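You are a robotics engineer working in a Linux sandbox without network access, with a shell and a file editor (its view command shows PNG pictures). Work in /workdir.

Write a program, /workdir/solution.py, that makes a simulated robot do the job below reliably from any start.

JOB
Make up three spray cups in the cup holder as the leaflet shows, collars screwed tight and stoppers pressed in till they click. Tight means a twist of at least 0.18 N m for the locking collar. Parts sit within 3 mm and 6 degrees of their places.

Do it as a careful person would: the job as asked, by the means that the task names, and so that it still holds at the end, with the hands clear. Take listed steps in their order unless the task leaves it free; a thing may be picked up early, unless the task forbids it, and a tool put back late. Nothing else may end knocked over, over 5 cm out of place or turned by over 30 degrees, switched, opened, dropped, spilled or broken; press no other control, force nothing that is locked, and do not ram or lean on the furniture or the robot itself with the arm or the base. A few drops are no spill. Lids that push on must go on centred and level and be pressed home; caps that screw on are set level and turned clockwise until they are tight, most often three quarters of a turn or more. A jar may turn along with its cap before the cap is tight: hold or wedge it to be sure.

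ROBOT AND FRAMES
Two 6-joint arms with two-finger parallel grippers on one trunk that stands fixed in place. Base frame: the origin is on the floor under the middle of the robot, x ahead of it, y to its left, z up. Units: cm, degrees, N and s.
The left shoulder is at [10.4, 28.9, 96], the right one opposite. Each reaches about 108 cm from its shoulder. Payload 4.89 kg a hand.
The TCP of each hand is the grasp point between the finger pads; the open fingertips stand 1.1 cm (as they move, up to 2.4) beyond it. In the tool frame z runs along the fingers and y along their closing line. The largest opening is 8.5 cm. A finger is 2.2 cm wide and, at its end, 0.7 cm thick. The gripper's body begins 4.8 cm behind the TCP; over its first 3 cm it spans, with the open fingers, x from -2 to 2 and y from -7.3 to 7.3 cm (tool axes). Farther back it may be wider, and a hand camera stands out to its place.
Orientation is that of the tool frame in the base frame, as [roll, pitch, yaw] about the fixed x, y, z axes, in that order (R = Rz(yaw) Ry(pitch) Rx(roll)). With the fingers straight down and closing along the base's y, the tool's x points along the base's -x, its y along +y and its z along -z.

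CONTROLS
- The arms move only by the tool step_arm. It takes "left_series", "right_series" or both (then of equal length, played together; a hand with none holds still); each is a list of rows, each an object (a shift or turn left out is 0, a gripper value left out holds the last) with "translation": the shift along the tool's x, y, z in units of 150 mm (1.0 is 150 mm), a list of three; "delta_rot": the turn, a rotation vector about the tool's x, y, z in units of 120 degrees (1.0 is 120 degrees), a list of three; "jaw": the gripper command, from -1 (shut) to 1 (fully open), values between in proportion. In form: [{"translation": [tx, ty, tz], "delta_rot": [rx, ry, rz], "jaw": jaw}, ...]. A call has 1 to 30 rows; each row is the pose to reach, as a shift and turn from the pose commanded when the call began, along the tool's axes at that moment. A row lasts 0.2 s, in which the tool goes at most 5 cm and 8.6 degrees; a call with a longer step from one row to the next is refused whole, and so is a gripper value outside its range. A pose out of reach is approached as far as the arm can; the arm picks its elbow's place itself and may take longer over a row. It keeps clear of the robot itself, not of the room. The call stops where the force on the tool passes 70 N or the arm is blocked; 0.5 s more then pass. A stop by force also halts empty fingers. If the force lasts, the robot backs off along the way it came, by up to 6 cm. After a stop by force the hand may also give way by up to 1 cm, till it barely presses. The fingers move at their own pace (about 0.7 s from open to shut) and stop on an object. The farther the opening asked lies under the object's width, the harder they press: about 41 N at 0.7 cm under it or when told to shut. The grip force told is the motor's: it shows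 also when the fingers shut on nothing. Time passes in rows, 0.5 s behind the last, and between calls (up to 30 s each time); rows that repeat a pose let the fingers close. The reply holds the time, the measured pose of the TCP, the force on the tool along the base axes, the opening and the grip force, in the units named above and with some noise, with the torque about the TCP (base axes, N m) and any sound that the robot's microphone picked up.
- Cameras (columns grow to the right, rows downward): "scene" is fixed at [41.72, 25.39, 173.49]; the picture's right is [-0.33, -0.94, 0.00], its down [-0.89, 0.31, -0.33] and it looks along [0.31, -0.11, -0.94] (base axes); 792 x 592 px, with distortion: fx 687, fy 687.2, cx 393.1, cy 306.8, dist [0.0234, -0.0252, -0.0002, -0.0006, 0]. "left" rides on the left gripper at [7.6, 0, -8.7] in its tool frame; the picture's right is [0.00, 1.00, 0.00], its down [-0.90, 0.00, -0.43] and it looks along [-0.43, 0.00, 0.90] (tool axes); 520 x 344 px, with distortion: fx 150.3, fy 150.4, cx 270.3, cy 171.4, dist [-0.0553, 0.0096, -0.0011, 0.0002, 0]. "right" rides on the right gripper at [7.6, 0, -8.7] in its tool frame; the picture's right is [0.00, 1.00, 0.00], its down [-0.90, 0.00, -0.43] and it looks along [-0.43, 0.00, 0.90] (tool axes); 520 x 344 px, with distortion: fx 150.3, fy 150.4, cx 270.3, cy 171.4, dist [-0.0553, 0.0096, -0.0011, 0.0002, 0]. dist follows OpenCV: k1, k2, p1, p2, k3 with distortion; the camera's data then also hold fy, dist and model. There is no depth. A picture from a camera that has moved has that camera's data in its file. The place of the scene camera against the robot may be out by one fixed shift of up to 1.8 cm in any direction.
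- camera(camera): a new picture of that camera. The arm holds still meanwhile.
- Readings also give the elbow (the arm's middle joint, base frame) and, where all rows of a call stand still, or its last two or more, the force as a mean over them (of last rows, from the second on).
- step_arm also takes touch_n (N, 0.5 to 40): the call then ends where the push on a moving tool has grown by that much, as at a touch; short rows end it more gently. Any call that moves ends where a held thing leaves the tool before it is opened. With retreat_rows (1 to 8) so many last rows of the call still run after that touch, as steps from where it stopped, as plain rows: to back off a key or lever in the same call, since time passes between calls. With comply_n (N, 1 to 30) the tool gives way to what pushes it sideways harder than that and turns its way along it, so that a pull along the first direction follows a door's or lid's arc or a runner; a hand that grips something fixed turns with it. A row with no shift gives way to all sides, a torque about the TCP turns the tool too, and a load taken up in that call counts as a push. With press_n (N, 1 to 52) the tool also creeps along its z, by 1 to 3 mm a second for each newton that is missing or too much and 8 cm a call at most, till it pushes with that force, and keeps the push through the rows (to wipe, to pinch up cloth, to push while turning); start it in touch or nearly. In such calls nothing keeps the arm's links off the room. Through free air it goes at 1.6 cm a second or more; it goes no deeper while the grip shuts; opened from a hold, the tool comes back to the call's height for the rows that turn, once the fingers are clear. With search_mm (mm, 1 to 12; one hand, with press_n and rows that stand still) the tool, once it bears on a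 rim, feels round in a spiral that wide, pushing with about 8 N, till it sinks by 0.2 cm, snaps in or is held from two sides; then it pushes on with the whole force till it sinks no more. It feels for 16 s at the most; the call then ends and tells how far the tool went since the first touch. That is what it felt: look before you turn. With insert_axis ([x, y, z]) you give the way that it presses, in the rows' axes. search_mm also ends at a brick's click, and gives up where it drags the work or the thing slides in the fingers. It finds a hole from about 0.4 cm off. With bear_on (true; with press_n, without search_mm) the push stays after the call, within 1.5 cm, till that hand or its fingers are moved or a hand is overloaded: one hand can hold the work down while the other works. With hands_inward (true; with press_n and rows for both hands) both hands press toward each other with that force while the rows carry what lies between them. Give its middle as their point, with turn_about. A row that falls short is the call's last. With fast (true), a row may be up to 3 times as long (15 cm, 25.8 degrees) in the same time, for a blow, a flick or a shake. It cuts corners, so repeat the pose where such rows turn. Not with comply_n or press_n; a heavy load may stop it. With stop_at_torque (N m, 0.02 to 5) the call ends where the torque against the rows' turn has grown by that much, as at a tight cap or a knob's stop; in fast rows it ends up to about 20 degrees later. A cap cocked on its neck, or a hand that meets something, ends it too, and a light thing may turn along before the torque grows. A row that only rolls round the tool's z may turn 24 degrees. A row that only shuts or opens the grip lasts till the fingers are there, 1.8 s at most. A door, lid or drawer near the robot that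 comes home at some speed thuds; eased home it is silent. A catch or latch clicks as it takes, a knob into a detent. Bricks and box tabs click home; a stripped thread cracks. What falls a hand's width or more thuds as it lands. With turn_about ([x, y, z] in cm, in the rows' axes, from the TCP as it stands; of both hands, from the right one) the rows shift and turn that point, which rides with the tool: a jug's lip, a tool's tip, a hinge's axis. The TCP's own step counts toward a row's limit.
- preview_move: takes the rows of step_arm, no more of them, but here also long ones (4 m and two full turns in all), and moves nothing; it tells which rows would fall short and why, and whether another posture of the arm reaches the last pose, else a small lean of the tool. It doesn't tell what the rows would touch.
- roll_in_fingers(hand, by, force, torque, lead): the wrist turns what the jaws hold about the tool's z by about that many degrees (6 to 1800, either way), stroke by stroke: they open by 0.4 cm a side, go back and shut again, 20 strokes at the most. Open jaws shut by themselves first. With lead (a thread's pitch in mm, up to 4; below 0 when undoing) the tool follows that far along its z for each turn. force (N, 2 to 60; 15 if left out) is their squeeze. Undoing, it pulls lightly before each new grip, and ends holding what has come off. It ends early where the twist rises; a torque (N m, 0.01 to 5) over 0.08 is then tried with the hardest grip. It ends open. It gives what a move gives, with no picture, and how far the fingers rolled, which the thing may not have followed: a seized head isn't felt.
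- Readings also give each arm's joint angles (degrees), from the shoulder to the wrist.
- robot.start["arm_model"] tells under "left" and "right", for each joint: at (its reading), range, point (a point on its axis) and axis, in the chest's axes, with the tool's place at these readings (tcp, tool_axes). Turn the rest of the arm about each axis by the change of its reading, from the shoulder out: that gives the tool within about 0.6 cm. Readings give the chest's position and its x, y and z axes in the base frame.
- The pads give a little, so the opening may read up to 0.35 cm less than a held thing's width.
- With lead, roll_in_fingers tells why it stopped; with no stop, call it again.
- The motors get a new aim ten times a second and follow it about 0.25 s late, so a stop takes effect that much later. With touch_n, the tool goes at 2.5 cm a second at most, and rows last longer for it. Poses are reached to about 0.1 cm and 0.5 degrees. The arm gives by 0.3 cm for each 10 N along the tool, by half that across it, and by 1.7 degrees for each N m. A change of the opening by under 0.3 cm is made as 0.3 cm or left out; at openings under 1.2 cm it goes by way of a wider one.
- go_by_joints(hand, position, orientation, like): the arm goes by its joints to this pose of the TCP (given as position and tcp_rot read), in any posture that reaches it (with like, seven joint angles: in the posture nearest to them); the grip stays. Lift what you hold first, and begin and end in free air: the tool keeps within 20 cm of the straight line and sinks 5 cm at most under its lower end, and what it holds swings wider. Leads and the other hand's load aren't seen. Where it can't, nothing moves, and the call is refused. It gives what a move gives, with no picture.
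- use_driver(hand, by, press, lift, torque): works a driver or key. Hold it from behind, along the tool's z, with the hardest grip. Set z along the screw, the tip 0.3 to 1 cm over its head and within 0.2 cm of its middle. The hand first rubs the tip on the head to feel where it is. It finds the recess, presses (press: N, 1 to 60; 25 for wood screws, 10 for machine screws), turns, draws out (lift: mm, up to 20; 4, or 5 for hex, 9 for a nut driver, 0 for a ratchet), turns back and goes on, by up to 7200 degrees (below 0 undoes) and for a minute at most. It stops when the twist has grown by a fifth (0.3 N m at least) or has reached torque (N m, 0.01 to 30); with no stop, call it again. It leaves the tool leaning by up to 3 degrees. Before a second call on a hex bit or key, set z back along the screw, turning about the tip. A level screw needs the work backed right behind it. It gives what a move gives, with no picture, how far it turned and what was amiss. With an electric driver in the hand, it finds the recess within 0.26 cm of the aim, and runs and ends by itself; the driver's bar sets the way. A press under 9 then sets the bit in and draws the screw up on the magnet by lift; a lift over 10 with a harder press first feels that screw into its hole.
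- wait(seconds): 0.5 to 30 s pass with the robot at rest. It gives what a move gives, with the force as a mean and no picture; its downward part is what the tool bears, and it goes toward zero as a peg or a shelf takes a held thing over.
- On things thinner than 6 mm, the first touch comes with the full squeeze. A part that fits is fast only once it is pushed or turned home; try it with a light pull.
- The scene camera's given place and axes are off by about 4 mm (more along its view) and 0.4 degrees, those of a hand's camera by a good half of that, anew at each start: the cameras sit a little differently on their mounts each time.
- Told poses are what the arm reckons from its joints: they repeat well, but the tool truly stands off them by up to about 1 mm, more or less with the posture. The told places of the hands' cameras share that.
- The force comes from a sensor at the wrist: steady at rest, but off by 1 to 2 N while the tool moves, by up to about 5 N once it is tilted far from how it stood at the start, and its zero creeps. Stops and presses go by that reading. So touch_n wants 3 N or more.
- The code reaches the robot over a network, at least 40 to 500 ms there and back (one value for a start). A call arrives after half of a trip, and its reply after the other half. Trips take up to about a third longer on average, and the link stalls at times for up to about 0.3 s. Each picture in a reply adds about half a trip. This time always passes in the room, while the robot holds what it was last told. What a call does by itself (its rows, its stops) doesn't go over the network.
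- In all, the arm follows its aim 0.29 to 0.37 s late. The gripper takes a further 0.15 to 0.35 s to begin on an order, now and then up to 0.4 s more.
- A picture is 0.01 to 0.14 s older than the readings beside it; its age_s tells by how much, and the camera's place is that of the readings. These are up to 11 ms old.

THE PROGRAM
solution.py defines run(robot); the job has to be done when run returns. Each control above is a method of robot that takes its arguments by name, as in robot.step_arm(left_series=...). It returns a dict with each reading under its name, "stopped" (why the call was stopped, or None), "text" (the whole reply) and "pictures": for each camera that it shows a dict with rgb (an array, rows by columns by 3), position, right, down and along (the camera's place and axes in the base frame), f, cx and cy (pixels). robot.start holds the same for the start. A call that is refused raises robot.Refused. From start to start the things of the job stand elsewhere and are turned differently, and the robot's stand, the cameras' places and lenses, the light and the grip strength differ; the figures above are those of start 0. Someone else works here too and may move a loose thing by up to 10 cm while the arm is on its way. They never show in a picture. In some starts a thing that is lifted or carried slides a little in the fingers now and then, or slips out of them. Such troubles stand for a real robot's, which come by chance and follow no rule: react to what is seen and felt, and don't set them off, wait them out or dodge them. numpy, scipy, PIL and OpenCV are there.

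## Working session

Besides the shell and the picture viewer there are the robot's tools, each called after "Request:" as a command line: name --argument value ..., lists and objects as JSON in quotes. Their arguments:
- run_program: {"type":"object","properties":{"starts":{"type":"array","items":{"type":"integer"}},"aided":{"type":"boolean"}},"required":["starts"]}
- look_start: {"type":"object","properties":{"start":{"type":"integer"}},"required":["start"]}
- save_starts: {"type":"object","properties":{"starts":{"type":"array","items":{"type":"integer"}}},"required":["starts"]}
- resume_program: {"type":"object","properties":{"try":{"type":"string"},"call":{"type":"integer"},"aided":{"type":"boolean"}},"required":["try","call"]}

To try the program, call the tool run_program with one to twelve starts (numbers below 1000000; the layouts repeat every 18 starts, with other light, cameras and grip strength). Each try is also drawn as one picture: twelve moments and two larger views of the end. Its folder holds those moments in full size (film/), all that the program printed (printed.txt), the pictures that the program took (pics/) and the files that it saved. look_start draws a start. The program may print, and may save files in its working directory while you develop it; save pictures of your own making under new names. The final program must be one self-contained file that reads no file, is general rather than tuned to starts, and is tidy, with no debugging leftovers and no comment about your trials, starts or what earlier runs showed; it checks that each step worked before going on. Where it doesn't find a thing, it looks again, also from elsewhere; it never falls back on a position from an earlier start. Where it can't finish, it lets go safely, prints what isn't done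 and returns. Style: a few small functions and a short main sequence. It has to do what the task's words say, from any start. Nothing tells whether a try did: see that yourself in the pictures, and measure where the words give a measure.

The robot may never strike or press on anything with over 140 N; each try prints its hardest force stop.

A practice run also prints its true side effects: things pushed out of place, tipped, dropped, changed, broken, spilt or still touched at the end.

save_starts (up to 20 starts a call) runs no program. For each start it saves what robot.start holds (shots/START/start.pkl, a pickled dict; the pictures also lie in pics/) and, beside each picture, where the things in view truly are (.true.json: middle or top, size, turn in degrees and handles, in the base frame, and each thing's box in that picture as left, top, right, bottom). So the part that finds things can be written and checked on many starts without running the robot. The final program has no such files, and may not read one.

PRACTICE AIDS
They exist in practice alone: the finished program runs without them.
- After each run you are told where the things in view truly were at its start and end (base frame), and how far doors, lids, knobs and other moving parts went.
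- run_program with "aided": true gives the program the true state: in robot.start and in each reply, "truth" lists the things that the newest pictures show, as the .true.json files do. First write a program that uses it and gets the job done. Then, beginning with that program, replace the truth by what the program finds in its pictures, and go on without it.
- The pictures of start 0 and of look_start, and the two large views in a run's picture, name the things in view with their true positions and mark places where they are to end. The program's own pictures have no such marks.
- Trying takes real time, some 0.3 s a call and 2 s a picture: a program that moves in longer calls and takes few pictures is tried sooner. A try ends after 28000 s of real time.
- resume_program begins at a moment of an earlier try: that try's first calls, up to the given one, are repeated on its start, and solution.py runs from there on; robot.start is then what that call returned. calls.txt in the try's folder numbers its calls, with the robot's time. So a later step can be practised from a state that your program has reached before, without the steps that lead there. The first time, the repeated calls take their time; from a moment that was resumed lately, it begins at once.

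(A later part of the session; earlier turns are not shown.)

```bash
cd /workdir; cat src/a_base.py src/b_arm.py src/c_view.py
```

```text
"""Makes up three lined spray cups in the holder: cups, liners, lids, collars, stoppers.

Lengths are in cm, angles in degrees, forces in N; poses are in the robot's base frame.
"""
import contextlib
import itertools
from collections import Counter
from dataclasses import dataclass, replace

import cv2
import numpy as np
from scipy import ndimage, optimize, stats
from scipy.spatial.transform import Rotation

UP = np.array([0.0, 0.0, 1.0])
DOWN = np.diag([-1.0, 1.0, -1.0])
BENCH, BOARD, PLATE, RING = 74.0, 75.2, 75.0, 77.25
RING_PITCH, RING_RADII = 8.8, (2.58, 2.13, 3.03)


class Trouble(Exception):
    """A step did not work."""


class Misplaced(Trouble):
    """The top part of a stack does not sit as it should."""


def norm(v):
    return np.linalg.norm(v, axis=-1)


def unit(v):
    return v / np.maximum(norm(v), 1e-9)[..., None]


def turn(vector):
    """The rotation matrix of a rotation vector in degrees."""
    return Rotation.from_rotvec(vector, degrees=True).as_matrix()


def angle(a, b):
    return np.degrees(np.arccos(np.clip(np.sum(a * b, -1), -1, 1)))


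def heading(degrees):
    a = np.radians(degrees)
    return np.stack([np.cos(a), np.sin(a), 0 * a], -1)


SPOKES = heading(np.arange(0, 360, 10))


def frame(axis):
    """Axes (as columns) whose third is the given one and whose second is level."""
    x, y, z = axis
    cos, sin = np.array([x + 1e-7, y]) / np.hypot(x + 1e-7, y)
    return np.array([[cos * z, -sin, x], [sin * z, cos, y], [-cos * x - sin * y, 0, z]])


def swing(start, end):
    """The shortest rotation that takes one direction to another."""
    return turn(angle(start, end) * unit(np.cross(start, end)))


def lattice(*axes):
    return np.stack(np.meshgrid(*axes, indexing="ij"), -1)


def ramp(values, low, high):
    return np.clip((values - low) / (high - low), 0, 1)


def tip_length(opening):
    """How far the fingertips stand beyond the TCP."""
    return 5.7 * np.sqrt(1 - ((opening / 2 - 0.57) / 5.7) ** 2) - 3.26


def finger_boxes(opening):
    """The fingers and their links as boxes (x, y and z ranges) in the tool frame."""
    gap, tip = opening / 2, tip_length(opening)
    half = [((-1.1, 1.1), (gap, gap + 0.75), (tip - 0.7, tip)),
            ((-1.1, 1.1), (gap, gap + 1.35), (tip - 3.7, tip - 0.7)),
            ((-1.4, 1.4), (gap, gap + 3.1), (tip - 5.7, tip - 3.5)),
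            ((-2.0, 2.0), (max(gap - 1.5, 0), gap + 1.5), (tip - 5.7, tip - 3.8)),
            ((-2.0, 2.0), (0, min(gap + 4.5, 7.3)), (-9.0, max(tip - 5.7, -4.8)))]
    return half + [(x, (-y[1], -y[0]), z) for x, y, z in half]


# ---------------------------------------------------------------- the arms

class Arm:
    """One arm: its kinematics and its moves."""

    def __init__(self, robot, name, readings):
        self.robot, self.name, self.readings = robot, name, readings
        self.side = 1 if name == "left" else -1
        self.base = np.add(robot.start["arm_model"][name]["point"][0], readings["chest position"])
        self.mount, self.bench_tone, self.rings = np.zeros(6), None, None
        self.load, self.errand, self.snaps = None, None, 0

    def read(self, what):
        return np.array(self.readings[f"{self.name}_{what}"])

    @property
    def pose(self):
        return self.read("position"), Rotation.from_euler("xyz", self.read("tcp_rot"), degrees=True).as_matrix()

    @property
    def opening(self):
        return float(self.read("opening"))

    @property
    def holds(self):
        return self.read("finger_force") > 4

    def wrist(self, position, along):
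        """The forearm's end and the direction of the link after it, for tool places and directions."""
        centre = position - 24.2 * along - self.base
        radius = np.maximum(np.hypot(centre[..., 0], centre[..., 1]), 14)
        plane = np.degrees(np.arctan2(centre[..., 1], centre[..., 0]) + self.side * np.arcsin(13.35 / radius))
        normal = heading(plane + 90)
        link = unit(np.cross(along, normal))
        return self.base + centre - 10 * link + self.side * 13.35 * normal, link

    def stretch(self, position, along):
        return np.linalg.norm(self.wrist(position, along)[0] - self.base, axis=-1)

    def roll(self, position, axes):
        """The angle of the last joint, counted about the tool's z."""
        link = self.wrist(position, axes[..., 2])[1]
        return np.degrees(np.arctan2(np.sum(axes[..., 1] * link, -1), -np.sum(axes[..., 0] * link, -1)))

    def reaches(self, position, axes):
        along = axes[..., 2]
        return ((self.stretch(position, along) < 80) & (angle(along, -UP) < 61) & (abs(self.roll(position, axes)) < 169)
                & (self.wrist(position, along)[0][..., 0] > 24))

    def drawn_in(self, position, axes):
        """The pose, moved toward the arm's base as far as is needed to reach it."""
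        while self.stretch(position, axes[:, 2]) > 80:
            position = position + 0.5 * unit(self.base - position) * [1, 1, 0]
        return position, axes

    def off(self, position, axes):
        """How far the tool is from the pose; five degrees count as a centimetre."""
        return max(norm(position - self.pose[0]), angle(axes.T, self.pose[1].T).max() / 5)

    def axes_at(self, position, along, roll):
        link = self.wrist(position, along)[1]
        return np.stack([-link, np.cross(link, along), along], -1) @ turn([0, 0, roll])

    def path(self, start, end, pace):
        """Poses on a straight line, with the last joint kept inside its range."""
        rolls = self.roll(*start), self.roll(*end)
        tilt = angle(start[1][:, 2], end[1][:, 2])
        sweep = np.hypot(rolls[1] - rolls[0], tilt)
        count = int(max(np.linalg.norm(end[0] - start[0]) / pace, sweep / 7.5)) + 1
        while True:
            poses = [start]
            for s in np.arange(1, count + 1) / count:
                position = start[0] + s * (end[0] - start[0])
                along = unit(start[1][:, 2] + s * (end[1][:, 2] - start[1][:, 2]))
                poses.append((position, self.axes_at(position, along, rolls[0] + s * (rolls[1] - rolls[0]))))
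            axes = Rotation.from_matrix([pose[1] for pose in poses])
            if np.degrees((axes[:-1].inv() * axes[1:]).magnitude()).max() < 8.2:
                return poses[1:]
            count += 1

    def step(self, rows, **options):
        self.readings.update(self.robot.step_arm(**{f"{self.name}_series": rows}, **options))
        self.snaps += "snap" in self.readings["text"]
        return self.readings["stopped"]

    def move(self, position, axes, opening=None, pace=4.7, **options):
        """Goes straight to the pose; returns why it stopped early, if it did."""
        poses = [self.pose, *self.path(self.pose, (position, axes), pace)]
        jaw = {} if opening is None else {"jaw": min(opening / 4.25 - 1, 1.0)}
        while len(poses) > 1:
            (origin, start), rows = poses[0], []
            for position, axes in poses[1:31]:
                rotation = Rotation.from_matrix(start.T @ axes).as_rotvec(degrees=True)
                if np.linalg.norm(rotation) > 170:
                    break
                rows.append({"translation": ((position - origin) @ start / 15).tolist(),
                             "delta_rot": (rotation / 120).tolist(), **jaw})
            if self.step(rows, **options):
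                return self.readings["stopped"]
            poses = poses[len(rows):]

    def over(self, goal, height, axes):
        """The tool's pose, near these axes, that holds the load so high above its goal."""
        axes = swing(axes @ self.load.axis, goal.axis) @ axes
        return goal.foot + height * UP - axes @ self.load.foot, axes

    def look(self):
        return View(self.robot.camera(camera=self.name)["pictures"][self.name], self)

    def shift(self, offset, **options):
        position, axes = self.pose
        return self.move(position + offset, axes, **options)

    def grip(self, opening):
        for _ in range(3):
            if not self.step([{"jaw": min(opening / 4.25 - 1, 1.0)}] * 4):
                break

    def spin(self, degrees, pace=23, **options):
        count = int(np.ceil(abs(degrees) / pace))
        return self.step([{"delta_rot": [0, 0, degrees * (i + 1) / count / 120]} for i in range(count)], **options)

    def roll_to(self, roll):
        if abs(roll - self.roll(*self.pose)) > 2:
            self.spin(roll - self.roll(*self.pose))


# ---------------------------------------------------------------- pictures

def tones(rgb):
    """Blueness, greenness and brightness, as logarithms."""
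    return np.log(rgb + 4) @ np.array([[-1, 0, 1], [-1 / 2, 1, -1 / 2], [1 / 3, 1 / 3, 1 / 3]], np.float32).T


def pick_out(image, pixels):
    """The image's values at the pixels, which need not be whole."""
    places = np.zeros((pixels.size // 512 + 1, 256, 2), np.float32)
    places.reshape(-1)[:pixels.size] = pixels.reshape(-1)
    values = cv2.remap(image, places, None, cv2.INTER_LINEAR, borderMode=cv2.BORDER_REPLICATE)
    return values.reshape(places.size // 2, -1)[:pixels.size // 2].reshape(pixels.shape[:-1] + image.shape[2:])


class View:
    """A picture of a hand camera; its colours are told relative to the bench's."""

    def __init__(self, picture, arm):
        self.lens = picture
        self.told = np.array(picture["position"]), np.array([picture[k] for k in ("right", "down", "along")])
        self.remount(arm.mount)
        rgb = cv2.GaussianBlur(picture["rgb"].astype(np.float32), (0, 0), 0.6)
        self.image = np.dstack([rgb, self.beside_hand(arm)])
        self.streaks = cv2.morphologyEx(rgb[..., 1], cv2.MORPH_TOPHAT, np.ones((21, 21)))
        if arm.bench_tone is None:
            arm.bench_tone = self.commonest_tone()
        self.bench_tone = arm.bench_tone

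    def remount(self, mount):
        position, axes = self.told
        self.position, self.axes = position + mount[:3] @ axes, turn(mount[3:]) @ axes

    def pixels(self, points):
        local = (points - self.position) @ self.axes.T
        depth = np.maximum(local[..., 2], 0.05)
        x, y = local[..., 0] / depth, local[..., 1] / depth
        k1, k2, p1, p2, k3 = self.lens["dist"]
        r2 = np.minimum(x * x + y * y, 5.0)
        scale = 1 + r2 * (k1 + r2 * (k2 + r2 * k3)) + 2 * (p1 * np.clip(y, -3, 3) + p2 * np.clip(x, -3, 3))
        return np.stack([(x * scale + p2 * r2) * self.lens["f"] + self.lens["cx"],
                         (y * scale + p1 * r2) * self.lens["fy"] + self.lens["cy"]], -1)

    def sample(self, pixels):
        """The red, green and blue at the pixels, and whether these are clear of the hand."""
        values = pick_out(self.image, pixels)
        return values[..., :3], values[..., 3]

    def clear(self, pixels):
        return self.sample(pixels)[1] > 0.9

    def commonest_tone(self):
        rgb, clear = self.sample(self.pixels(lattice(np.arange(60, 85.0), self.position[1] + np.arange(-40, 40.0), [BENCH])))
        seen = tones(rgb[clear > 0.9])
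        return np.median(seen[abs(seen[:, 0] - np.median(seen[:, 0])) < 0.05], 0)

    def colours(self, pixels):
        """How much of each colour of the job the pixels show, and how bright they are."""
        rgb, clear = self.sample(pixels)
        blue, green, bright = np.moveaxis(tones(rgb) - self.bench_tone, -1, 0)
        plain = ramp(abs(green + 0.01), 0.16, 0.1)
        pale, teal = ramp(blue, 0.03, 0.22) * plain, ramp(blue, 0.2, 0.8) * ramp(green, 0.03, 0.15)
        yellow, red = ramp(green, 0.04, 0.2) * ramp(blue, 0.3, 0.1), ramp(green, -0.06, -0.3)
        black = ramp(bright, -0.7, -1.1) * ramp(blue, -0.1, 0.1) * plain
        streak = pick_out(self.streaks, pixels)
        washed = np.maximum(ramp(rgb[..., :2].min(-1), 238, 250), ramp(green, 0.03, 0.08) * ramp(blue, 0.3, 0.2))
        glare = np.maximum(washed * ramp(streak, 28, 48), ramp(streak, 45, 85) * ramp(blue, 0.2, 0.12) * ramp(bright, -0.35, -0.15))
        return {"pale": pale, "teal": teal, "yellow": np.maximum(yellow, glare), "red": red, "glare": glare,
                "dark": ramp(blue, -0.2, -0.05) * ramp(bright, -0.2, -0.6) * plain,
                "wood": ramp(blue, -0.08, -0.22) * plain, "plate": ramp(blue, 0.28, 0.38) * plain,
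                "ground": 1 - np.max([pale, teal, yellow, red, black], 0), "blue": blue, "bright": bright, "clear": clear}

    def profiles(self, pixels, colour):
        """How much of the colour the pixels show, and a linear measure of it for placing edges finely."""
        colours, (cast, tint, _) = self.colours(pixels), self.bench_tone
        red, green, blue = np.moveaxis((self.sample(pixels)[0] + 4) / np.exp([0, cast / 2 + tint, cast]), -1, 0)
        measures = {"pale": blue - red, "teal": blue + green - 2 * red, "red": red + blue - 2 * green, "dark": -red,
                    "yellow": np.maximum(2 * green - red - blue, 60 * colours["glare"])}
        return colours[colour] - (0.6 * colours["wood"] if colour == "pale" else 0), measures[colour]

    def beside_hand(self, arm):
        """1 where the picture shows the room, 0 on the hand and on the border."""
        position, axes = arm.pose
        mask = np.zeros(self.lens["rgb"].shape[:2], np.uint8)
        for box in finger_boxes(arm.opening):
            corners = self.pixels(position + lattice(*box).reshape(-1, 3) @ axes.T)
            cv2.fillConvexPoly(mask, cv2.convexHull(corners.round().astype(np.int32)), 1)
        mask[[0, -1]] = mask[:, [0, -1]] = 1
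        return 1 - cv2.dilate(mask, np.ones((7, 7), np.uint8)).astype(np.float32)


def votes(views, points, screens=()):
    """For each colour, how many of the views show it at the points, other than on the screening parts."""
    counts = Counter()
    for view in views:
        colours = view.colours(view.pixels(points))
        clear = colours["clear"] * ~np.any([part.hides(view.position, points) for part in screens], 0)
        counts.update({name: share * clear for name, share in colours.items()})
    return counts


def ring_scores(view, centres, radii):
    """How much brighter a level ring of the first radius is than those of the others, and how much of it shows."""
    rings = [view.sample(view.pixels(centres[..., None, :] + radius * SPOKES)) for radius in radii]
    shown = np.min([clear for _, clear in rings], 0)
    ridge, *beside = (tones(rgb)[..., 2] for rgb, _ in rings)
    rise = np.sum((ridge - np.mean(beside, 0)) * shown, -1)
    return rise / np.maximum(shown.sum(-1), 12), shown.mean(-1)


def find_ring(view, guess, radii=RING_RADII, least=0.15, white=0):
    """The centre of the bright ring near the guess, or None; white tells how much it counts that the ring is not bluish."""
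    for step in (0.1, 0.03, 0.01):
        offsets = step * np.arange(-7, 8)
        centres = guess + lattice(offsets, offsets, [0]).reshape(-1, 3)
        scores, shown = ring_scores(view, centres, radii)
        guess = centres[scores.argmax()]
    blue = np.median(view.colours(view.pixels(guess + radii[0] * SPOKES))["blue"])
    return guess if scores.max() + white * (0.4 - blue) > least and shown[scores.argmax()] > 0.75 else None


def find_holder(view):
    """The centres of the holder's three rings, from right to left, or None."""
    centres = lattice(np.arange(45, 100, 0.4), np.arange(-30, 40, 0.4), [RING])[:, :, 0]
    plate = ndimage.uniform_filter(votes([view], centres)["plate"], 18)
    scores = np.zeros_like(plate)
    scores[plate > 0.4] = ring_scores(view, centres[plate > 0.4], RING_RADII)[0]
    best, rings = 0.1, None
    for way in RING_PITCH * heading(np.arange(60, 121, 2)):
        row = np.min([ndimage.shift(scores, i * way[:2] / 0.4, order=1) for i in (-1, 0, 1)], 0)
        if row.max() > best:
            best, rings = row.max(), centres.reshape(-1, 3)[row.argmax()] + np.outer([-1, 0, 1], way)
    return rings


def calibrate(views, rings):
    """The camera's offset on its mount, and the rings' centres, that fit all views best."""
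    sightings = [(view, i, find_ring(view, ring)) for view in views for i, ring in enumerate(rings)]
    sightings = [(view, i, view.pixels(centre)) for view, i, centre in sightings if centre is not None]
    if len(sightings) < 6:
        raise Trouble("the holder's rings are not seen well")

    def misfit(values):
        for view in views:
            view.remount(values[:6])
        centres = rings + np.pad(values[6:].reshape(3, 2), ((0, 0), (0, 1)))
        errors = [view.pixels(centres[i]) - pixel for view, i, pixel in sightings]
        return np.concatenate([*errors, values[:6], np.diff(centres, 2, axis=0)[0] * 20,
                               [20 * (norm(centres[2] - centres[0]) - 2 * RING_PITCH)]])

    values = optimize.least_squares(misfit, np.zeros(12), loss="soft_l1", f_scale=0.4).x
    return values[:6], rings + np.pad(values[6:].reshape(3, 2), ((0, 0), (0, 1)))
```

```bash
cd /workdir; cat src/d_part.py src/e_map.py
```

```text
# ---------------------------------------------------------------- the parts

@dataclass(eq=False)
class Solid:
    """A box, or a cylinder round its third axis, given by its middle, half sizes and axes."""
    centre: np.ndarray
    half: list
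    axes: np.ndarray
    round: bool = False

    def gaps(self, points):
        """How far the points lie outside, across the third axis and along it."""
        x, y, z = np.moveaxis(abs((points - self.centre) @ self.axes), -1, 0)
        across = np.hypot(x, y) - self.half[1] if self.round else np.maximum(x - self.half[0], y - self.half[1])
        return across, z - self.half[2]

    def distance(self, points):
        return np.maximum(*self.gaps(points))


@dataclass(frozen=True)
class Kind:
    """A kind of part: a stack of cone slices (low height, low radius, high height, high radius), the tilts
    at which it rests, the radius of a hole through it, and how much it gives in a grip."""
    name: str
    colour: str
    slices: tuple
    rests: tuple
    hole: float = 0.0
    give: float = 0.03

    @property
    def height(self):
        return self.slices[-1][2]

    @property
    def radius(self):
        return np.max(np.array(self.slices)[:, 1::2])


CUP = Kind("cup", "pale", ((0, 2.17, 7.2, 2.5),), (0, 87.4, 180))
LINER = Kind("liner", "pale", ((0, 1.85, 6.65, 2.15), (6.65, 2.5, 6.8, 2.5)), (0, 84.4, 180), give=0.5)
LID = Kind("lid", "teal", ((0, 1.95, 0.67, 1.95), (0.67, 2.46, 0.8, 2.47), (0.8, 1.92, 1.8, 1.92),
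                           (1.8, 1.92, 2.25, 0.85), (2.25, 0.85, 3.6, 0.85)), (0, 120))
COLLAR = Kind("collar", "yellow", ((0, 2.84, 1.55, 2.95),), (0, 180), hole=1.95)
STOPPER = Kind("stopper", "red", ((0, 0.35, 0.12, 0.5), (0.12, 0.5, 0.8, 0.53), (0.8, 0.53, 1.08, 0.87), (1.08, 0.87, 1.4, 0.69),
                                  (1.4, 0.69, 2.36, 0.69), (2.36, 0.69, 2.48, 0.55)), (0, 99, 180))
SOCKET = Kind("socket", "dark", ((0, 0.95, 0.8, 0.95),), (0,))
UNSEEN = Kind("room in which a lost part may lie", "pale", ((0, 6.5, 15, 6.5),), (0,))
KINDS = CUP, LINER, LID, COLLAR, STOPPER
SEAT = {CUP: 75.0, LINER: 75.5, LID: 81.6, COLLAR: 81.72, STOPPER: 84.45}
RESTING, FIXED = (2, 2, 0.08, 0.5, 0.5, 40), (0.1, 0.1, 0.01, 0.1, 0.1, 1)


@dataclass(eq=False)
class Part:
    """A part with the middle of its lower end and its axis; match tells how well it fitted the pictures."""
    kind: Kind
    foot: np.ndarray
    axis: np.ndarray
    match: float = 0.0
    views: tuple = ()

    @property
    def centre(self):
        return self.foot + self.axis * self.kind.height / 2

    @property
    def tilt(self):
        return angle(self.axis, UP)

    @property
    def lowest(self):
        height, radius = np.reshape(self.kind.slices, (-1, 2)).T
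        return self.foot[2] + np.min(height * self.axis[2] - radius * norm(self.axis[:2]))

    @property
    def solids(self):
        return [Solid(self.foot + (low + high) / 2 * self.axis, [0, max(radii), (high - low) / 2], frame(self.axis), True)
                for low, high, *radii in np.array(self.kind.slices)[:, [0, 2, 1, 3]]]

    def moved(self, position, axes):
        return Part(self.kind, position + axes @ self.foot, axes @ self.axis)

    def within(self, position, axes):
        return Part(self.kind, (self.foot - position) @ axes, self.axis @ axes)

    def resting(self, level):
        return replace(self, foot=self.foot + (level - self.lowest) * UP)

    def settled(self, level):
        """The part in the nearest pose in which it can rest on level ground."""
        tilt = min(self.kind.rests, key=lambda rest: abs(rest - self.tilt))
        axis = turn(tilt * frame(self.axis)[:, 1]) @ UP
        return replace(self, foot=self.centre - axis * self.kind.height / 2, axis=axis).resting(level)

    def before(self, other, eye):
        """Whether the part is nearer to the eye than the other and close to the line of sight to it."""
        near, far = self.centre - eye, other.centre - eye
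        reach = 0.7 * sum(max(part.kind.height, 2 * part.kind.radius) for part in (self, other))
        return near @ near < far @ far and norm(near - far * (near @ far) / (far @ far)) < reach

    def hides(self, eye, points):
        """Whether the lines from the eye through the points meet the part."""
        axes = frame(self.axis)
        start, rays = (eye - self.foot) @ axes, (points - eye) @ axes
        low, low_radius, high, high_radius = np.array(self.kind.slices).T[..., None]
        ends = (np.array([low, high]) - start[2]) / (rays[:, 2] + 1e-9)
        nearest = -(rays[:, :2] @ start[:2]) / (np.sum(rays[:, :2] ** 2, 1) + 1e-9)
        x, y, z = np.moveaxis(start + np.array([*ends, np.clip(nearest, ends.min(0), ends.max(0))])[..., None] * rays, -1, 0)
        return (np.hypot(x, y) < low_radius + (high_radius - low_radius) * (z - low) / (high - low)).any((0, 1))

    def outline(self, eye):
        """Points of the outline seen from the eye, and the outward directions there."""
        axes = frame(self.axis)
        start = (eye - self.foot) @ axes
        height, radius = np.unique(np.reshape(self.kind.slices, (-1, 2)), axis=0).T[..., None, None]
        rims = radius * SPOKES + height * UP
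        out = unit(np.cross(SPOKES[:, [1, 0, 2]] * [-1, 1, 0], rims - start))
        points, outward = [rims.reshape(-1, 3)], [(out * np.sign(np.sum(out * SPOKES, -1))[..., None]).reshape(-1, 3)]
        for low, low_radius, high, high_radius in self.kind.slices:
            slope = (high_radius - low_radius) / (high - low)
            cosine = (low_radius + slope * (start[2] - low)) / (norm(start[:2]) + 1e-9)
            rises = np.arange(0.2, high - low - 0.1, self.kind.radius / 5)[:, None]
            for side in (-1, 1) if abs(cosine) < 1 else ():
                spoke = heading(np.degrees(np.arctan2(start[1], start[0]) + side * np.arccos(cosine)))
                points.append((low_radius + slope * rises) * spoke + (low + rises) * UP)
                outward.append(unit(spoke - slope * UP) + 0 * rises)
        points, outward = self.foot + np.concatenate(points) @ axes.T, np.concatenate(outward) @ axes.T
        shown = ~self.hides(eye, points + 0.02 * outward)
        points, outward = points[shown], outward[shown]
        if self.kind.hole:
            rim = self.kind.hole * SPOKES + self.kind.height * UP
            inward = unit(np.cross(rim - start, np.cross(SPOKES, UP))) * np.sign(start[2])
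            through = norm(rim - (rim - start) * self.kind.height / (self.kind.height - start[2])) < 2.4
            points, outward = np.r_[points, self.foot + rim[through] @ axes.T], np.r_[outward, inward[through] @ axes.T]
        return points, outward


def edge_offsets(part, view, reach, others):
    """Outline points, their outward directions, cm per pixel, and the offset and strength of the edge there."""
    points, outward = part.outline(view.position)
    for other in others:
        shown = ~other.hides(view.position, points + 0.1 * outward)
        points, outward = points[shown], outward[shown]
    pixels = view.pixels(points)
    stride = view.pixels(points + 0.05 * outward) - pixels
    shown = view.clear(pixels + 2 * unit(stride))
    points, outward, pixels, stride = points[shown], outward[shown], pixels[shown], stride[shown]
    steps = np.arange(-reach - 1.5, reach + 1.6, 0.5)
    shape, contrast = view.profiles(pixels[:, None] + steps[:, None] * unit(stride)[:, None], part.kind.colour)
    falls, steps = np.clip(shape[:, :-6] - shape[:, 6:], 0, 1), steps[3:-3]
    near = abs(steps - steps[(falls * np.exp(-0.5 * (steps / reach) ** 2)).argmax(1), None]) < 2.1
    slopes = (contrast[:, 2:-4] - contrast[:, 4:-2]) * near
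    weights = np.maximum(slopes - 0.5 * slopes.max(1, keepdims=True), 0) + 1e-9 * near
    return points, outward, 0.05 / (norm(stride) + 1e-9), weights @ steps / weights.sum(1), (falls * near).max(1)


def fit(part, views, slack=(2, 2, 2, 40, 40, 40), reaches=(6, 5, 4, 3, 3, 3), others=()):
    """The part moved onto its outline in the views; slack is the shift and turn to be expected, by axis."""
    prior = np.diag(np.array([*slack[:3], *np.radians(slack[3:]), 0.3]) ** -2.0)
    moved, screens = np.zeros(7), [[other for other in others if other.before(part, view.position)] for view in views]
    for reach in reaches:
        points, outward, size, offset, strength = map(
            np.concatenate, zip(*(edge_offsets(part, view, reach, screen) for view, screen in zip(views, screens))))
        slopes = np.c_[np.c_[outward, np.cross(points - part.centre, outward)] / size[:, None], np.ones(len(size))]
        errors, step = offset - moved[6], np.zeros(7)
        for spread in (reach / 2, reach / 4, reach / 5):
            weights = strength ** 2 / (1 + ((errors - slopes @ step) / spread) ** 2)
            step = np.linalg.solve(slopes.T * weights @ slopes + prior, slopes.T * weights @ errors - prior @ moved)
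        moved += step
        axis = turn(np.degrees(step[3:6])) @ part.axis
        agreement = strength * np.exp(-((errors - slopes @ step) / 0.8) ** 2)
        part = Part(part.kind, part.centre + step[:3] - axis * part.kind.height / 2, axis,
                    agreement @ size ** -2 / (np.sum(size ** -2) + 1e-9) * min(len(size) / 15, 1), tuple(views))
    return part


def poses(kind, centre, level, tilts):
    """A part of this kind standing about that place, at these tilts and turned every way."""
    for tilt in tilts:
        for bearing in range(0, 360, 45) if tilt % 180 else [0]:
            axis = turn(tilt * heading(bearing)) @ UP
            yield Part(kind, centre - axis * kind.height / 2, axis).resting(level)


def whiteness(part, views):
    """How much brighter than its surroundings the part's mouth and upper side are, less what is bluish."""
    rim = part.foot + (2.2 * SPOKES + part.kind.height * UP) @ frame(part.axis).T
    side = part.centre + np.outer(np.linspace(-2.5, 2.5, 36), part.axis) + 2 * UP
    rises = []
    for view in views:
        on, around = (view.colours(view.pixels(points)) for points in (rim if part.tilt < 45 else side, part.centre + 7 * SPOKES))
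        shown, ground = on["clear"] > 0.9, around["clear"] * around["ground"] > 0.7
        if shown.sum() > 18 and ground.sum() > 5:
            white = on["bright"] - 4 * np.maximum(on["blue"] - 0.3, 0)
            rises.append(np.percentile(white[shown], 30) - np.median((around["bright"] + 0.35 * around["wood"])[ground]))
    return np.median(rises) if rises else np.nan


def coverage(part, view, colour):
    """The share of the part's edge at which the view shows this colour."""
    points, outward = part.outline(view.position)
    seen = view.colours(view.pixels(points - 0.35 * outward))
    shares = seen[colour][seen["clear"] > 0.9]
    return np.mean(shares > 0.75) if len(shares) > 15 else 0


def gone(parts, view):
    """Whether the view shows bare ground, and no outline, where one of the parts was."""
    return any(coverage(part, view, "ground") > 0.28 and fit(part, [view], FIXED, (3, 3)).match < 0.35 for part in parts)


def identify(kind, centre, level, views, others=(), *guesses):
    """The part, in the pose that fits best, which the views show about that place; resting poses are preferred."""
    tries = [fit(part, views[:3], (1, 1, 0.3, 5, 5, 20), (8, 5, 3), others)
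             for part in (*guesses, *poses(kind, centre, level, kind.rests))]
    if 0.2 < max(part.match for part in tries) < 0.4:
        tries += [fit(part, views[:3], (1, 1, 0.5, 15, 15, 20), (8, 5, 3), others) for part in poses(kind, centre, level, (25, 55))]
    best = sorted(tries, key=lambda part: -part.match)[:3]
    resting = max((fit(part.settled(level), views, RESTING, others=others) for part in best), key=lambda p: p.match)
    free = max((fit(part, views, others=others) for part in best), key=lambda p: p.match)
    leans = free.match - 0.08 > resting.match and free.lowest > BENCH - 0.4
    return free if leans and (resting.match < 0.45 or kind is not STOPPER) else resting


# ---------------------------------------------------------------- the bench

def find_ends(views, middle):
    """The x of the bench's front edge and the y of its left end, where the wall is."""
    points = lattice(middle[0] + np.arange(-40, 8, 0.5), middle[1] + np.arange(-15, 75, 0.5), [BENCH])[:, :, 0]
    seen = votes(views, points)
    ground = seen["ground"] > 0.75 * seen["clear"] + 0.01
    front = np.argmax(ground[:, :100].mean(1) > 0.6)
    return points[front, 0, 0], points[0, np.flatnonzero(ground[front:].mean(0) > 0.4)[-1], 1]


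def find_boards(views, middle, front):
    cells = lattice(np.arange(front, middle[0] + 25, 0.2), middle[1] + np.arange(-60, 60, 0.2), [BOARD])[:, :, 0]
    seen = votes(views, cells)
    wood = ndimage.binary_opening(seen["wood"] > 0.6 * seen["ground"] + 0.2, iterations=2)
    labels, last = ndimage.label(ndimage.binary_dilation(wood, iterations=12))
    for label in range(1, last + 1):
        if np.sum(wood & (labels == label)) > 2500:
            centre, size, bearing = cv2.minAreaRect(cells[wood & (labels == label)][:, :2].astype(np.float32))
            yield Solid(np.array([*centre, BENCH]), [size[0] / 2, size[1] / 2, BOARD - BENCH], turn(bearing * UP))


def find_leaflet(views, middle):
    """The leaflet, which stands behind the holder and leans back."""
    points = lattice(middle[0] + np.arange(5.5, 25, 0.1), middle[1] + np.arange(-16, 11.0), [BENCH])[:, :, 0]
    seen = votes(views, points)
    covered = seen["pale"] > 3 * seen["ground"]
    feet = points[ndimage.minimum_filter1d(covered, 8, axis=0, origin=-4).argmax(0), np.arange(points.shape[1])]
    slope, start = stats.siegelslopes(feet[:, 0], feet[:, 1])
    foot = np.array([start + slope * middle[1], middle[1], BENCH])
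    axes = turn(-np.degrees(np.arctan(slope)) * UP) @ turn([0, 27, 0])
    face = lattice([0], np.arange(-40, 40, 0.2), np.arange(6, 14.0))[0]
    seen = votes(views, foot + face @ axes.T)
    covered = seen["pale"] > 2 * seen["ground"]
    labels = ndimage.label(ndimage.binary_closing(covered.mean(1) > 0.4, iterations=8))[0]
    right, left = face[labels == labels[len(face) // 2], 0, 1][[0, -1]]
    return Solid(foot + axes @ [8, (left + right) / 2, 10], [8, (left - right) / 2, 20.5], axes)


def count(parts, kind):
    return sum(part.kind is kind for part in parts)


class Bench:
    """What stands where: the fixed things, the loose parts, and the parts that are in the holder."""

    def __init__(self, rings, views):
        self.rings, self.middle = rings, rings[1]
        self.front, self.left = find_ends(views, self.middle)
        self.wall = Solid(np.array([0, self.left + 100, 0]), [200, 100, 200], np.eye(3))
        self.leaflet = find_leaflet(views, self.middle)
        self.boards = list(find_boards(views, self.middle, self.front))
        way = unit(rings[2] - rings[0])
        self.plate = Solid(self.middle * [1, 1, 0] + BENCH * UP, [12.5, 4.5, PLATE - BENCH], np.c_[way, np.cross(UP, way), UP])
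        self.floors = [Solid(np.array([self.front + 100, 0, 0]), [100, 200, BENCH], np.eye(3)), self.plate, *self.boards]
        self.fixed = [self.wall, self.leaflet, *(Solid(ring - UP, [0, 2.75, 1.15], np.eye(3), True) for ring in rings)]
        self.loose, self.sockets, self.stacks = [], [], [[], [], []]

    @property
    def parts(self):
        return self.loose + self.sockets + sum(self.stacks, [])

    def solids(self, without=()):
        """All that stands on the floors."""
        return self.fixed + [solid for part in self.parts if part not in without for solid in part.solids]

    def stack_at(self, part):
        return self.stacks[norm(self.rings - part.foot).argmin()]

    def level(self, points):
        """The height of the floor under the points."""
        return np.max([np.where(floor.gaps(points)[0] < 0, floor.centre[2] + floor.half[2], BENCH) for floor in self.floors], 0)

    def top(self, index):
        return max([RING + 0.15] + [part.foot[2] + part.kind.height for part in self.stacks[index]])

    def seat(self, index):
        """The next part of the stack in its place."""
        kind = KINDS[len(self.stacks[index])]
        return Part(kind, np.r_[self.rings[index, :2], SEAT[kind]], UP)

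    def support(self, points, kind):
        """The height at which a part of this kind rests at the points, on a floor or on a stack."""
        return np.max([self.level(points)] + [SEAT.get(kind, 0) * (norm(points[..., :2] - ring[:2]) < 3)
                                              for ring, stack in zip(self.rings, self.stacks) if stack], 0)

    def traces(self, kind, views):
        """Points over the bench, and whether the views show something of that kind's colour at them."""
        cells = lattice(np.arange(self.front + 0.6, self.middle[0] + 22, 0.4), np.arange(self.middle[1] - 56, self.left - 1.5, 0.4),
                        np.arange(min(kind.radius, 0.6 * kind.height), kind.height, 2.5))
        level = self.support(cells, kind)
        cells[..., 2] += level
        seen = votes(views, cells)
        against = {"pale": 2 * seen["ground"], "yellow": seen["ground"] - seen["glare"], "dark": seen["wood"]}
        solid = seen[kind.colour] > np.maximum(2 * against.get(kind.colour, seen["ground"]), 1.2)
        solid &= (level == BOARD) | (kind is not SOCKET)
        solid &= np.minimum(self.leaflet.distance(cells), self.wall.distance(cells)) > 1 + 5 * np.arange(cells.shape[2])
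        solid &= (self.plate.gaps(cells)[0] > 0) | (kind.colour != "pale")
        return np.where(solid[:, :, :1], cells[:, :, 0], cells[:, :, -1]), solid.any(2)

    def find(self, kind, views, found, thorough):
        """Adds the parts of this kind's colour that the views show; a thorough search settles for a poorer fit."""
        cells, solid = self.traces(kind, views)
        spread = norm(lattice(*[np.arange(-17, 18) * 0.4] * 2))
        inner, outer = (spread >= kind.hole) & (spread < 0.9 * kind.radius), abs(spread - 6) < 0.8
        stamp = inner / inner.sum() - outer / outer.sum()
        for _ in range(25):
            rivals = [p for p in found if p.kind.colour == kind.colour or (kind is SOCKET and p.kind is not STOPPER)]
            for body in sum((part.solids for part in rivals), []):
                solid[solid] = body.distance(cells[solid]) > 0.3 * kind.radius
            solid[solid] = votes(views, cells[solid], [p for p in rivals if p.foot[2] > RING])[kind.colour] > 1.2
            share = ndimage.gaussian_filter(cv2.filter2D(solid * 1.0, -1, stamp), 0.7)
            if share.max() < 0.3:
                break
            centre = cells.reshape(-1, 3)[share.argmax()]
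            nearest = sorted(views, key=lambda view: norm(view.position - centre) + 50 * ~view.clear(view.pixels(centre)))[:5]
            level = self.support(centre, kind)
            part = identify(LINER if kind is CUP else kind, centre, level, nearest, found)
            if kind is CUP:
                part = identify(LINER if whiteness(part, nearest) > 0.2 else CUP, part.centre, level, nearest, found)
            solid &= norm(cells - centre) > 0.9 * kind.radius
            least = 0.28 if thorough and count(found, part.kind) < 3 else 0.36
            if part.match > least and part.centre[0] > self.front and self.leaflet.distance(part.centre) > 0.7 * kind.radius and all(
                    norm(part.centre - p.centre) > 0.6 * (kind.radius + p.kind.radius) for p in rivals):
                found.append(part)

    def find_parts(self, views, thorough=False):
        found = sum(self.stacks, [])
        for kind in CUP, LID, COLLAR, STOPPER, SOCKET:
            self.find(kind, views, found, thorough)
        self.loose = [part for part in found if part.kind is not SOCKET and part not in sum(self.stacks, [])]
        self.sockets = [part for part in found if part.kind is SOCKET]

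    @property
    def complete(self):
        return all(count(self.parts, kind) >= 3 for kind in KINDS)
```

```bash
cd /workdir; cat src/f_plan.py
```

```text
# ---------------------------------------------------------------- grips and ways

@dataclass(frozen=True)
class Grip:
    """A hold on a part: the fingers' lean from its axis, how far their tips reach past the axis and at what
    height, the width between the pads, the hand's turn about the fingers, and how much it is to be avoided."""
    lean: float
    past: float
    height: float
    width: float
    twist: float = 0
    cost: float = 0

    def poses(self, part):
        """The tool's positions and axes for this hold, from all round the part."""
        around = frame(part.axis) @ turn(np.outer(np.arange(0, 360, 10), UP))
        axes = around @ turn([0, -self.lean, 0]) @ DOWN @ turn([0, 0, self.twist])
        return part.foot + around @ [self.past, 0, self.height] - tip_length(self.width) * axes[..., 2], axes


def from_above(width, *rows):
    """Holds from which a part can be set upright; the steeper the better."""
    return [Grip(lean, past, height, width, twist, lean / 30) for lean, past, height in rows for twist in (0, 180)]


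def from_aside(depth, *rows, twist=0):
    """Holds for a part that lies, in which the pads' corners reach so deep past its axis."""
    return [Grip(lean, depth - 1.1 * abs(np.cos(np.radians(lean))), height, width, twist + flip, cost)
            for lean, height, width, cost in rows for flip in (0, 180)]


GRIPS = {
    CUP: from_above(5, (0, 0, 6), (15, 0, 6.1), (30, 0.2, 6.2), (45, 0.4, 6.2), (55, 0.6, 6.3))
    + from_aside(1.3, (70, 3.5, 4.75, 0.3), (87, 3.8, 4.75, 0), (105, 4.5, 4.75, 0.3), (120, 4.5, 4.75, 0.5), (135, 1.5, 4.5, 0.5))
    + from_aside(-0.5, (90, 3.6, 7.2, 4), twist=90),
    LINER: from_above(5, (0, 0, 6), (15, 0, 6), (30, 0.2, 6), (45, 0.4, 6), (55, 0.6, 6.1))
    + from_aside(1.2, (70, 3.5, 4.1, 0.3), (84, 3.8, 4.1, 0), (105, 4.5, 4.1, 0.3), (120, 4.5, 4.1, 0.5), (135, 1.5, 3.9, 0.5))
    + from_aside(-0.3, (90, 3.4, 7.2, 4), twist=90),
    LID: from_above(1.7, (0, 0, 2.6), (15, 0, 2.7), (30, 0.2, 2.85), (45, 0.35, 3.1)) + from_aside(1, (85, 1.2, 4.95, 0)),
    COLLAR: from_above(5.8, (0, 0, 0.4), (15, 0.1, 0.55), (30, 0.3, 0.8), (45, 0.5, 1.05), (180, 0, 1.15))
    + from_aside(1, (122, 0.5, 5.8, 0)),
    STOPPER: from_above(1.4, (0, 0, 1.45), (15, 0, 1.55), (30, -0.1, 1.65), (45, -0.2, 1.55))
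    + from_aside(0.62, (99, 2.45, 1.4, 0), (99, 1.5, 1.75, 0.3), (99, 0.5, 1.75, 0.6), (75, 0.3, 1.75, 0.6), (120, 1.9, 1.75, 0.5),
                 (140, 1.6, 1.75, 0.5)) + from_aside(0.7, (99, 1.24, 2.5, 2), twist=90),
}
LAID = {CUP: (87.4, 0), LINER: (84.4, 0), LID: (0, 30), COLLAR: (0, 65, 180), STOPPER: (99,)}
SLACK, BACK, UNSURE = 0.9, 5.0, 30


def hand_shape(opening, load=None):
    """Balls (middles in the tool frame, radii) that stand for the hand and for what it carries."""
    boxes = finger_boxes(opening) + [((6.3, 9.9), (-1.8, 1.8), (-11.6, -8)), ((-6, -3.7), (-2, 2), (-12, -8))]
    balls = [[0, 0, z, 4.5] for z in (-12.5, -15, -18, -21)]
    for box in boxes:
        behind = tip_length(opening) - box[2][1]
        step, margin = (0.55, 0) if behind < 0.1 else (1.2, 0.1) if behind < 1 else (2, 0.4)
        balls += lattice(*(np.linspace(a, b, round((b - a) / step) + 1) for a, b in box), [margin]).reshape(-1, 4).tolist()
    for height, radius in np.reshape(load.kind.slices, (-1, 2)) if load else ():
        rim = load.foot + (radius * heading(np.arange(0, 360, 30)) + height * UP) @ frame(load.axis).T
        balls += np.pad(rim, ((0, 0), (0, 1))).tolist()
    return np.array(balls)


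def clearance(arm, positions, axes, shape, solids):
    """For each pose, the least gap between the solids and the hand or wrist."""
    end, link = arm.wrist(positions, axes[..., 2])
    centre = positions - 24.2 * axes[..., 2]
    points = np.concatenate([positions[:, None] + shape[:, :3] @ axes.transpose(0, 2, 1),
                             np.stack([centre, centre - 10 * link, end], 1)], 1)
    radii = np.r_[shape[:, 3], 6, 6, 6]
    near = [solid for solid in solids if solid.distance(positions).min() < 25 or solid.distance(end).min() < 12]
    return np.min([(solid.distance(points) - radii).min(1) for solid in near], 0, initial=20)


def ways(bench, arms, part, grips, without=()):
    """For each arm and grip that can hold the part as it stands: the cost and the tool's pose of the best way."""
    solids, best = bench.solids([part, *without]), {}
    for arm, grip in itertools.product(arms, grips):
        positions, axes = grip.poses(part)
        free = arm.reaches(positions, axes) & arm.reaches(positions + 8 * UP, axes)
        free &= arm.reaches(positions - BACK * axes[..., 2], axes) & (abs(axes[:, 2, 1]) < 0.5)
        if not free.any() or (part.foot[1] - bench.middle[1]) * arm.side < -14:
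            continue
        positions, axes = positions[free], axes[free]
        shape = hand_shape(grip.width + SLACK) + [0, 0, tip_length(grip.width) - tip_length(grip.width + SLACK), 0]
        gap = clearance(arm, positions, axes, shape, solids)
        costs = (grip.cost + angle(axes[..., 2], -UP) / 60 + 2 * abs(axes[:, 2, 1]) + abs(arm.roll(positions, axes)) / 300
                 + ramp(arm.stretch(positions, axes[..., 2]), 72, 80) + 2 * ramp(gap, 0.5, 0) + 0.5 * ramp(gap, 2.5, 0))
        costs[(gap < 0.05) | (clearance(arm, positions, axes, shape, bench.floors) < 0.08)
              | (clearance(arm, positions - BACK * axes[..., 2], axes, shape, [bench.wall]) < 1)] = np.inf
        if costs.min() < np.inf:
            best[arm, grip] = costs.min(), (positions[costs.argmin()], axes[costs.argmin()])
    return best


@dataclass
class Move:
    """A way to carry a part to a goal, with the tool's poses at both ends."""
    cost: float
    arm: Arm
    grip: Grip
    part: Part
    goal: Part
    start: tuple
    end: tuple


def moves(part, starts, goal, ends):
    return [Move(starts[key][0] + ends[key][0], *key, part, goal, starts[key][1], ends[key][1]) for key in starts if key in ends]


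def free_spots(bench, part, near):
    """Level places with room round them where the part can be laid down, the nearest first and well apart."""
    spots = lattice(np.arange(bench.front + 8, bench.middle[0] + 6, 2), bench.middle[1] + np.arange(-40, 41, 2), [0]).reshape(-1, 3)
    spots[:, 2] = bench.level(spots)
    level = np.ptp(bench.level(spots[:, None] + 4.5 * heading(np.arange(0, 360, 30))), axis=1) == 0
    room = np.min([solid.distance(spots + 0.5 * UP) for solid in bench.solids([part])], 0)
    spots = spots[level & (room > part.kind.height / 2 + 2.5) & (spots[:, 2] != PLATE)]
    while len(spots):
        spot = spots[norm(spots - near).argmin()]
        spots = spots[norm(spots - spot) > 7]
        yield spot


def plan(bench, arms, seat):
    """The moves that take a loose part to the seat or, failing that, to a place from which it can go there.
    A part that lies on the holder is cleared away first."""
    parts, grips = [part for part in bench.loose if part.kind is seat.kind], GRIPS[seat.kind]
    strays = [part for part in parts if bench.plate.gaps(part.centre)[0] < 0]
    ends = ways(bench, arms, seat, grips, bench.stack_at(seat) + strays)
    options = [move for part in parts if not strays
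               for move in moves(part, ways(bench, arms, part, {grip for _, grip in ends}), seat, ends)]
    for part in () if options else strays or parts:
        starts = ways(bench, arms, part, grips)
        useful = {grip for _, grip in [*starts, *ends]}
        for spot in itertools.islice(free_spots(bench, part, seat.foot - [11, 0, 0]), 8 if starts else 0):
            for goal in poses(part.kind, spot, spot[2], LAID[part.kind]):
                between = ways(bench, arms, goal, useful, [part])
                onward = min([move.cost for move in moves(goal, between, seat, ends)],
                             default=UNSURE if norm(goal.centre - part.centre) > 4 else np.inf)
                options += [replace(move, cost=move.cost + onward) for move in moves(part, starts, goal, between)]
            if any(move.cost < UNSURE for move in options):
                break
    return [move for move in options if move.cost < np.inf]


def detour(bench, arm, end):
    """The poses that lead a load along the front of the holder instead of across it."""
    way = arm.path(arm.pose, end, 1.5)
    places = np.array([arm.load.moved(*pose).centre for pose in way])
    across = np.flatnonzero((bench.plate.gaps(places)[0] < 2) & (norm(places[:, :2] - places[-1, :2]) > 4))
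    for i in across[[0, -1]] if len(across) and np.ptp(places[across, 1]) > 3 else ():
        position = way[i][0] + [bench.middle[0] - 7.5 - places[i, 0], 0, 0]
        yield position, arm.axes_at(position, way[i][1][:, 2], arm.roll(*way[i]))


def route(bench, arm, end, opening):
    """The poses at which a clear way to the end pose bends: it rises, goes across above the parts and comes down."""
    shape = hand_shape(opening, arm.load)
    solids = bench.solids() + [Solid(np.zeros(3), [300, 300, 82.4], np.eye(3))]
    corners = [arm.pose, *(detour(bench, arm, end) if arm.load else ()), end]
    for height in np.arange(84, 112, 1.5):
        bends = [arm.drawn_in(np.maximum(position, [-np.inf, -np.inf, height]), axes) for position, axes in corners]
        positions, axes = map(np.array, zip(bends[0], *(pose for leg in zip(bends, bends[1:]) for pose in arm.path(*leg, 1.5))))
        if clearance(arm, positions, axes, shape, solids).min() > 0.8:
            return bends
    raise Trouble(f"no clear way for the {arm.name} arm")




def strokes(bench, arm, part):
    """Clear, level strokes of the shut fingertips that push the part into the open: the cost and both end poses of each."""
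    shape, solids = hand_shape(0), bench.solids([part]) + bench.floors
    leans = turn([0 * UP, *15 * heading(np.arange(0, 360, 90))])
    for way in heading(np.arange(0, 360, 30)) @ bench.plate.axes.T:
        reach = 1.6 + part.kind.height / 2 * abs(way @ part.axis) + part.kind.radius * norm(np.cross(way, part.axis))
        spot, across = np.r_[part.centre[:2], BOARD] + (1 + reach) * way, np.cross(UP, way)
        if min(bench.leaflet.distance(spot), bench.wall.distance(spot), spot[0] - bench.front - 6) < 1:
            continue
        room = min(3, bench.plate.gaps(spot)[0], *(solid.gaps(spot)[0] for solid in solids if solid.round))
        axes = np.concatenate([leans @ np.c_[way, across, UP] @ turn(yaw * UP) @ DOWN for yaw in (0, 90, 180, 270)])
        for side, rise in itertools.product((-0.7, 0, 0.7), np.linspace(0.3, part.centre[2] - part.lowest + 0.5, 5)):
            tips = np.r_[part.centre[:2], part.lowest + rise] + side * across + np.linspace(-1, 0.4, 8)[:, None, None] * reach * way
            line = tips - tip_length(0) * axes[..., 2]
            gaps = np.min([clearance(arm, positions, axes, shape, solids) * arm.reaches(positions, axes)
                           for positions in (*line, *(line[0] + height * UP for height in (3, 6, 9)))], 0)
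            best = gaps.argmax()
            if gaps[best] > 0.1:
                yield rise + abs(side) + way[0] - room, (line[0, best], axes[best]), (line[-1, best], axes[best])
```

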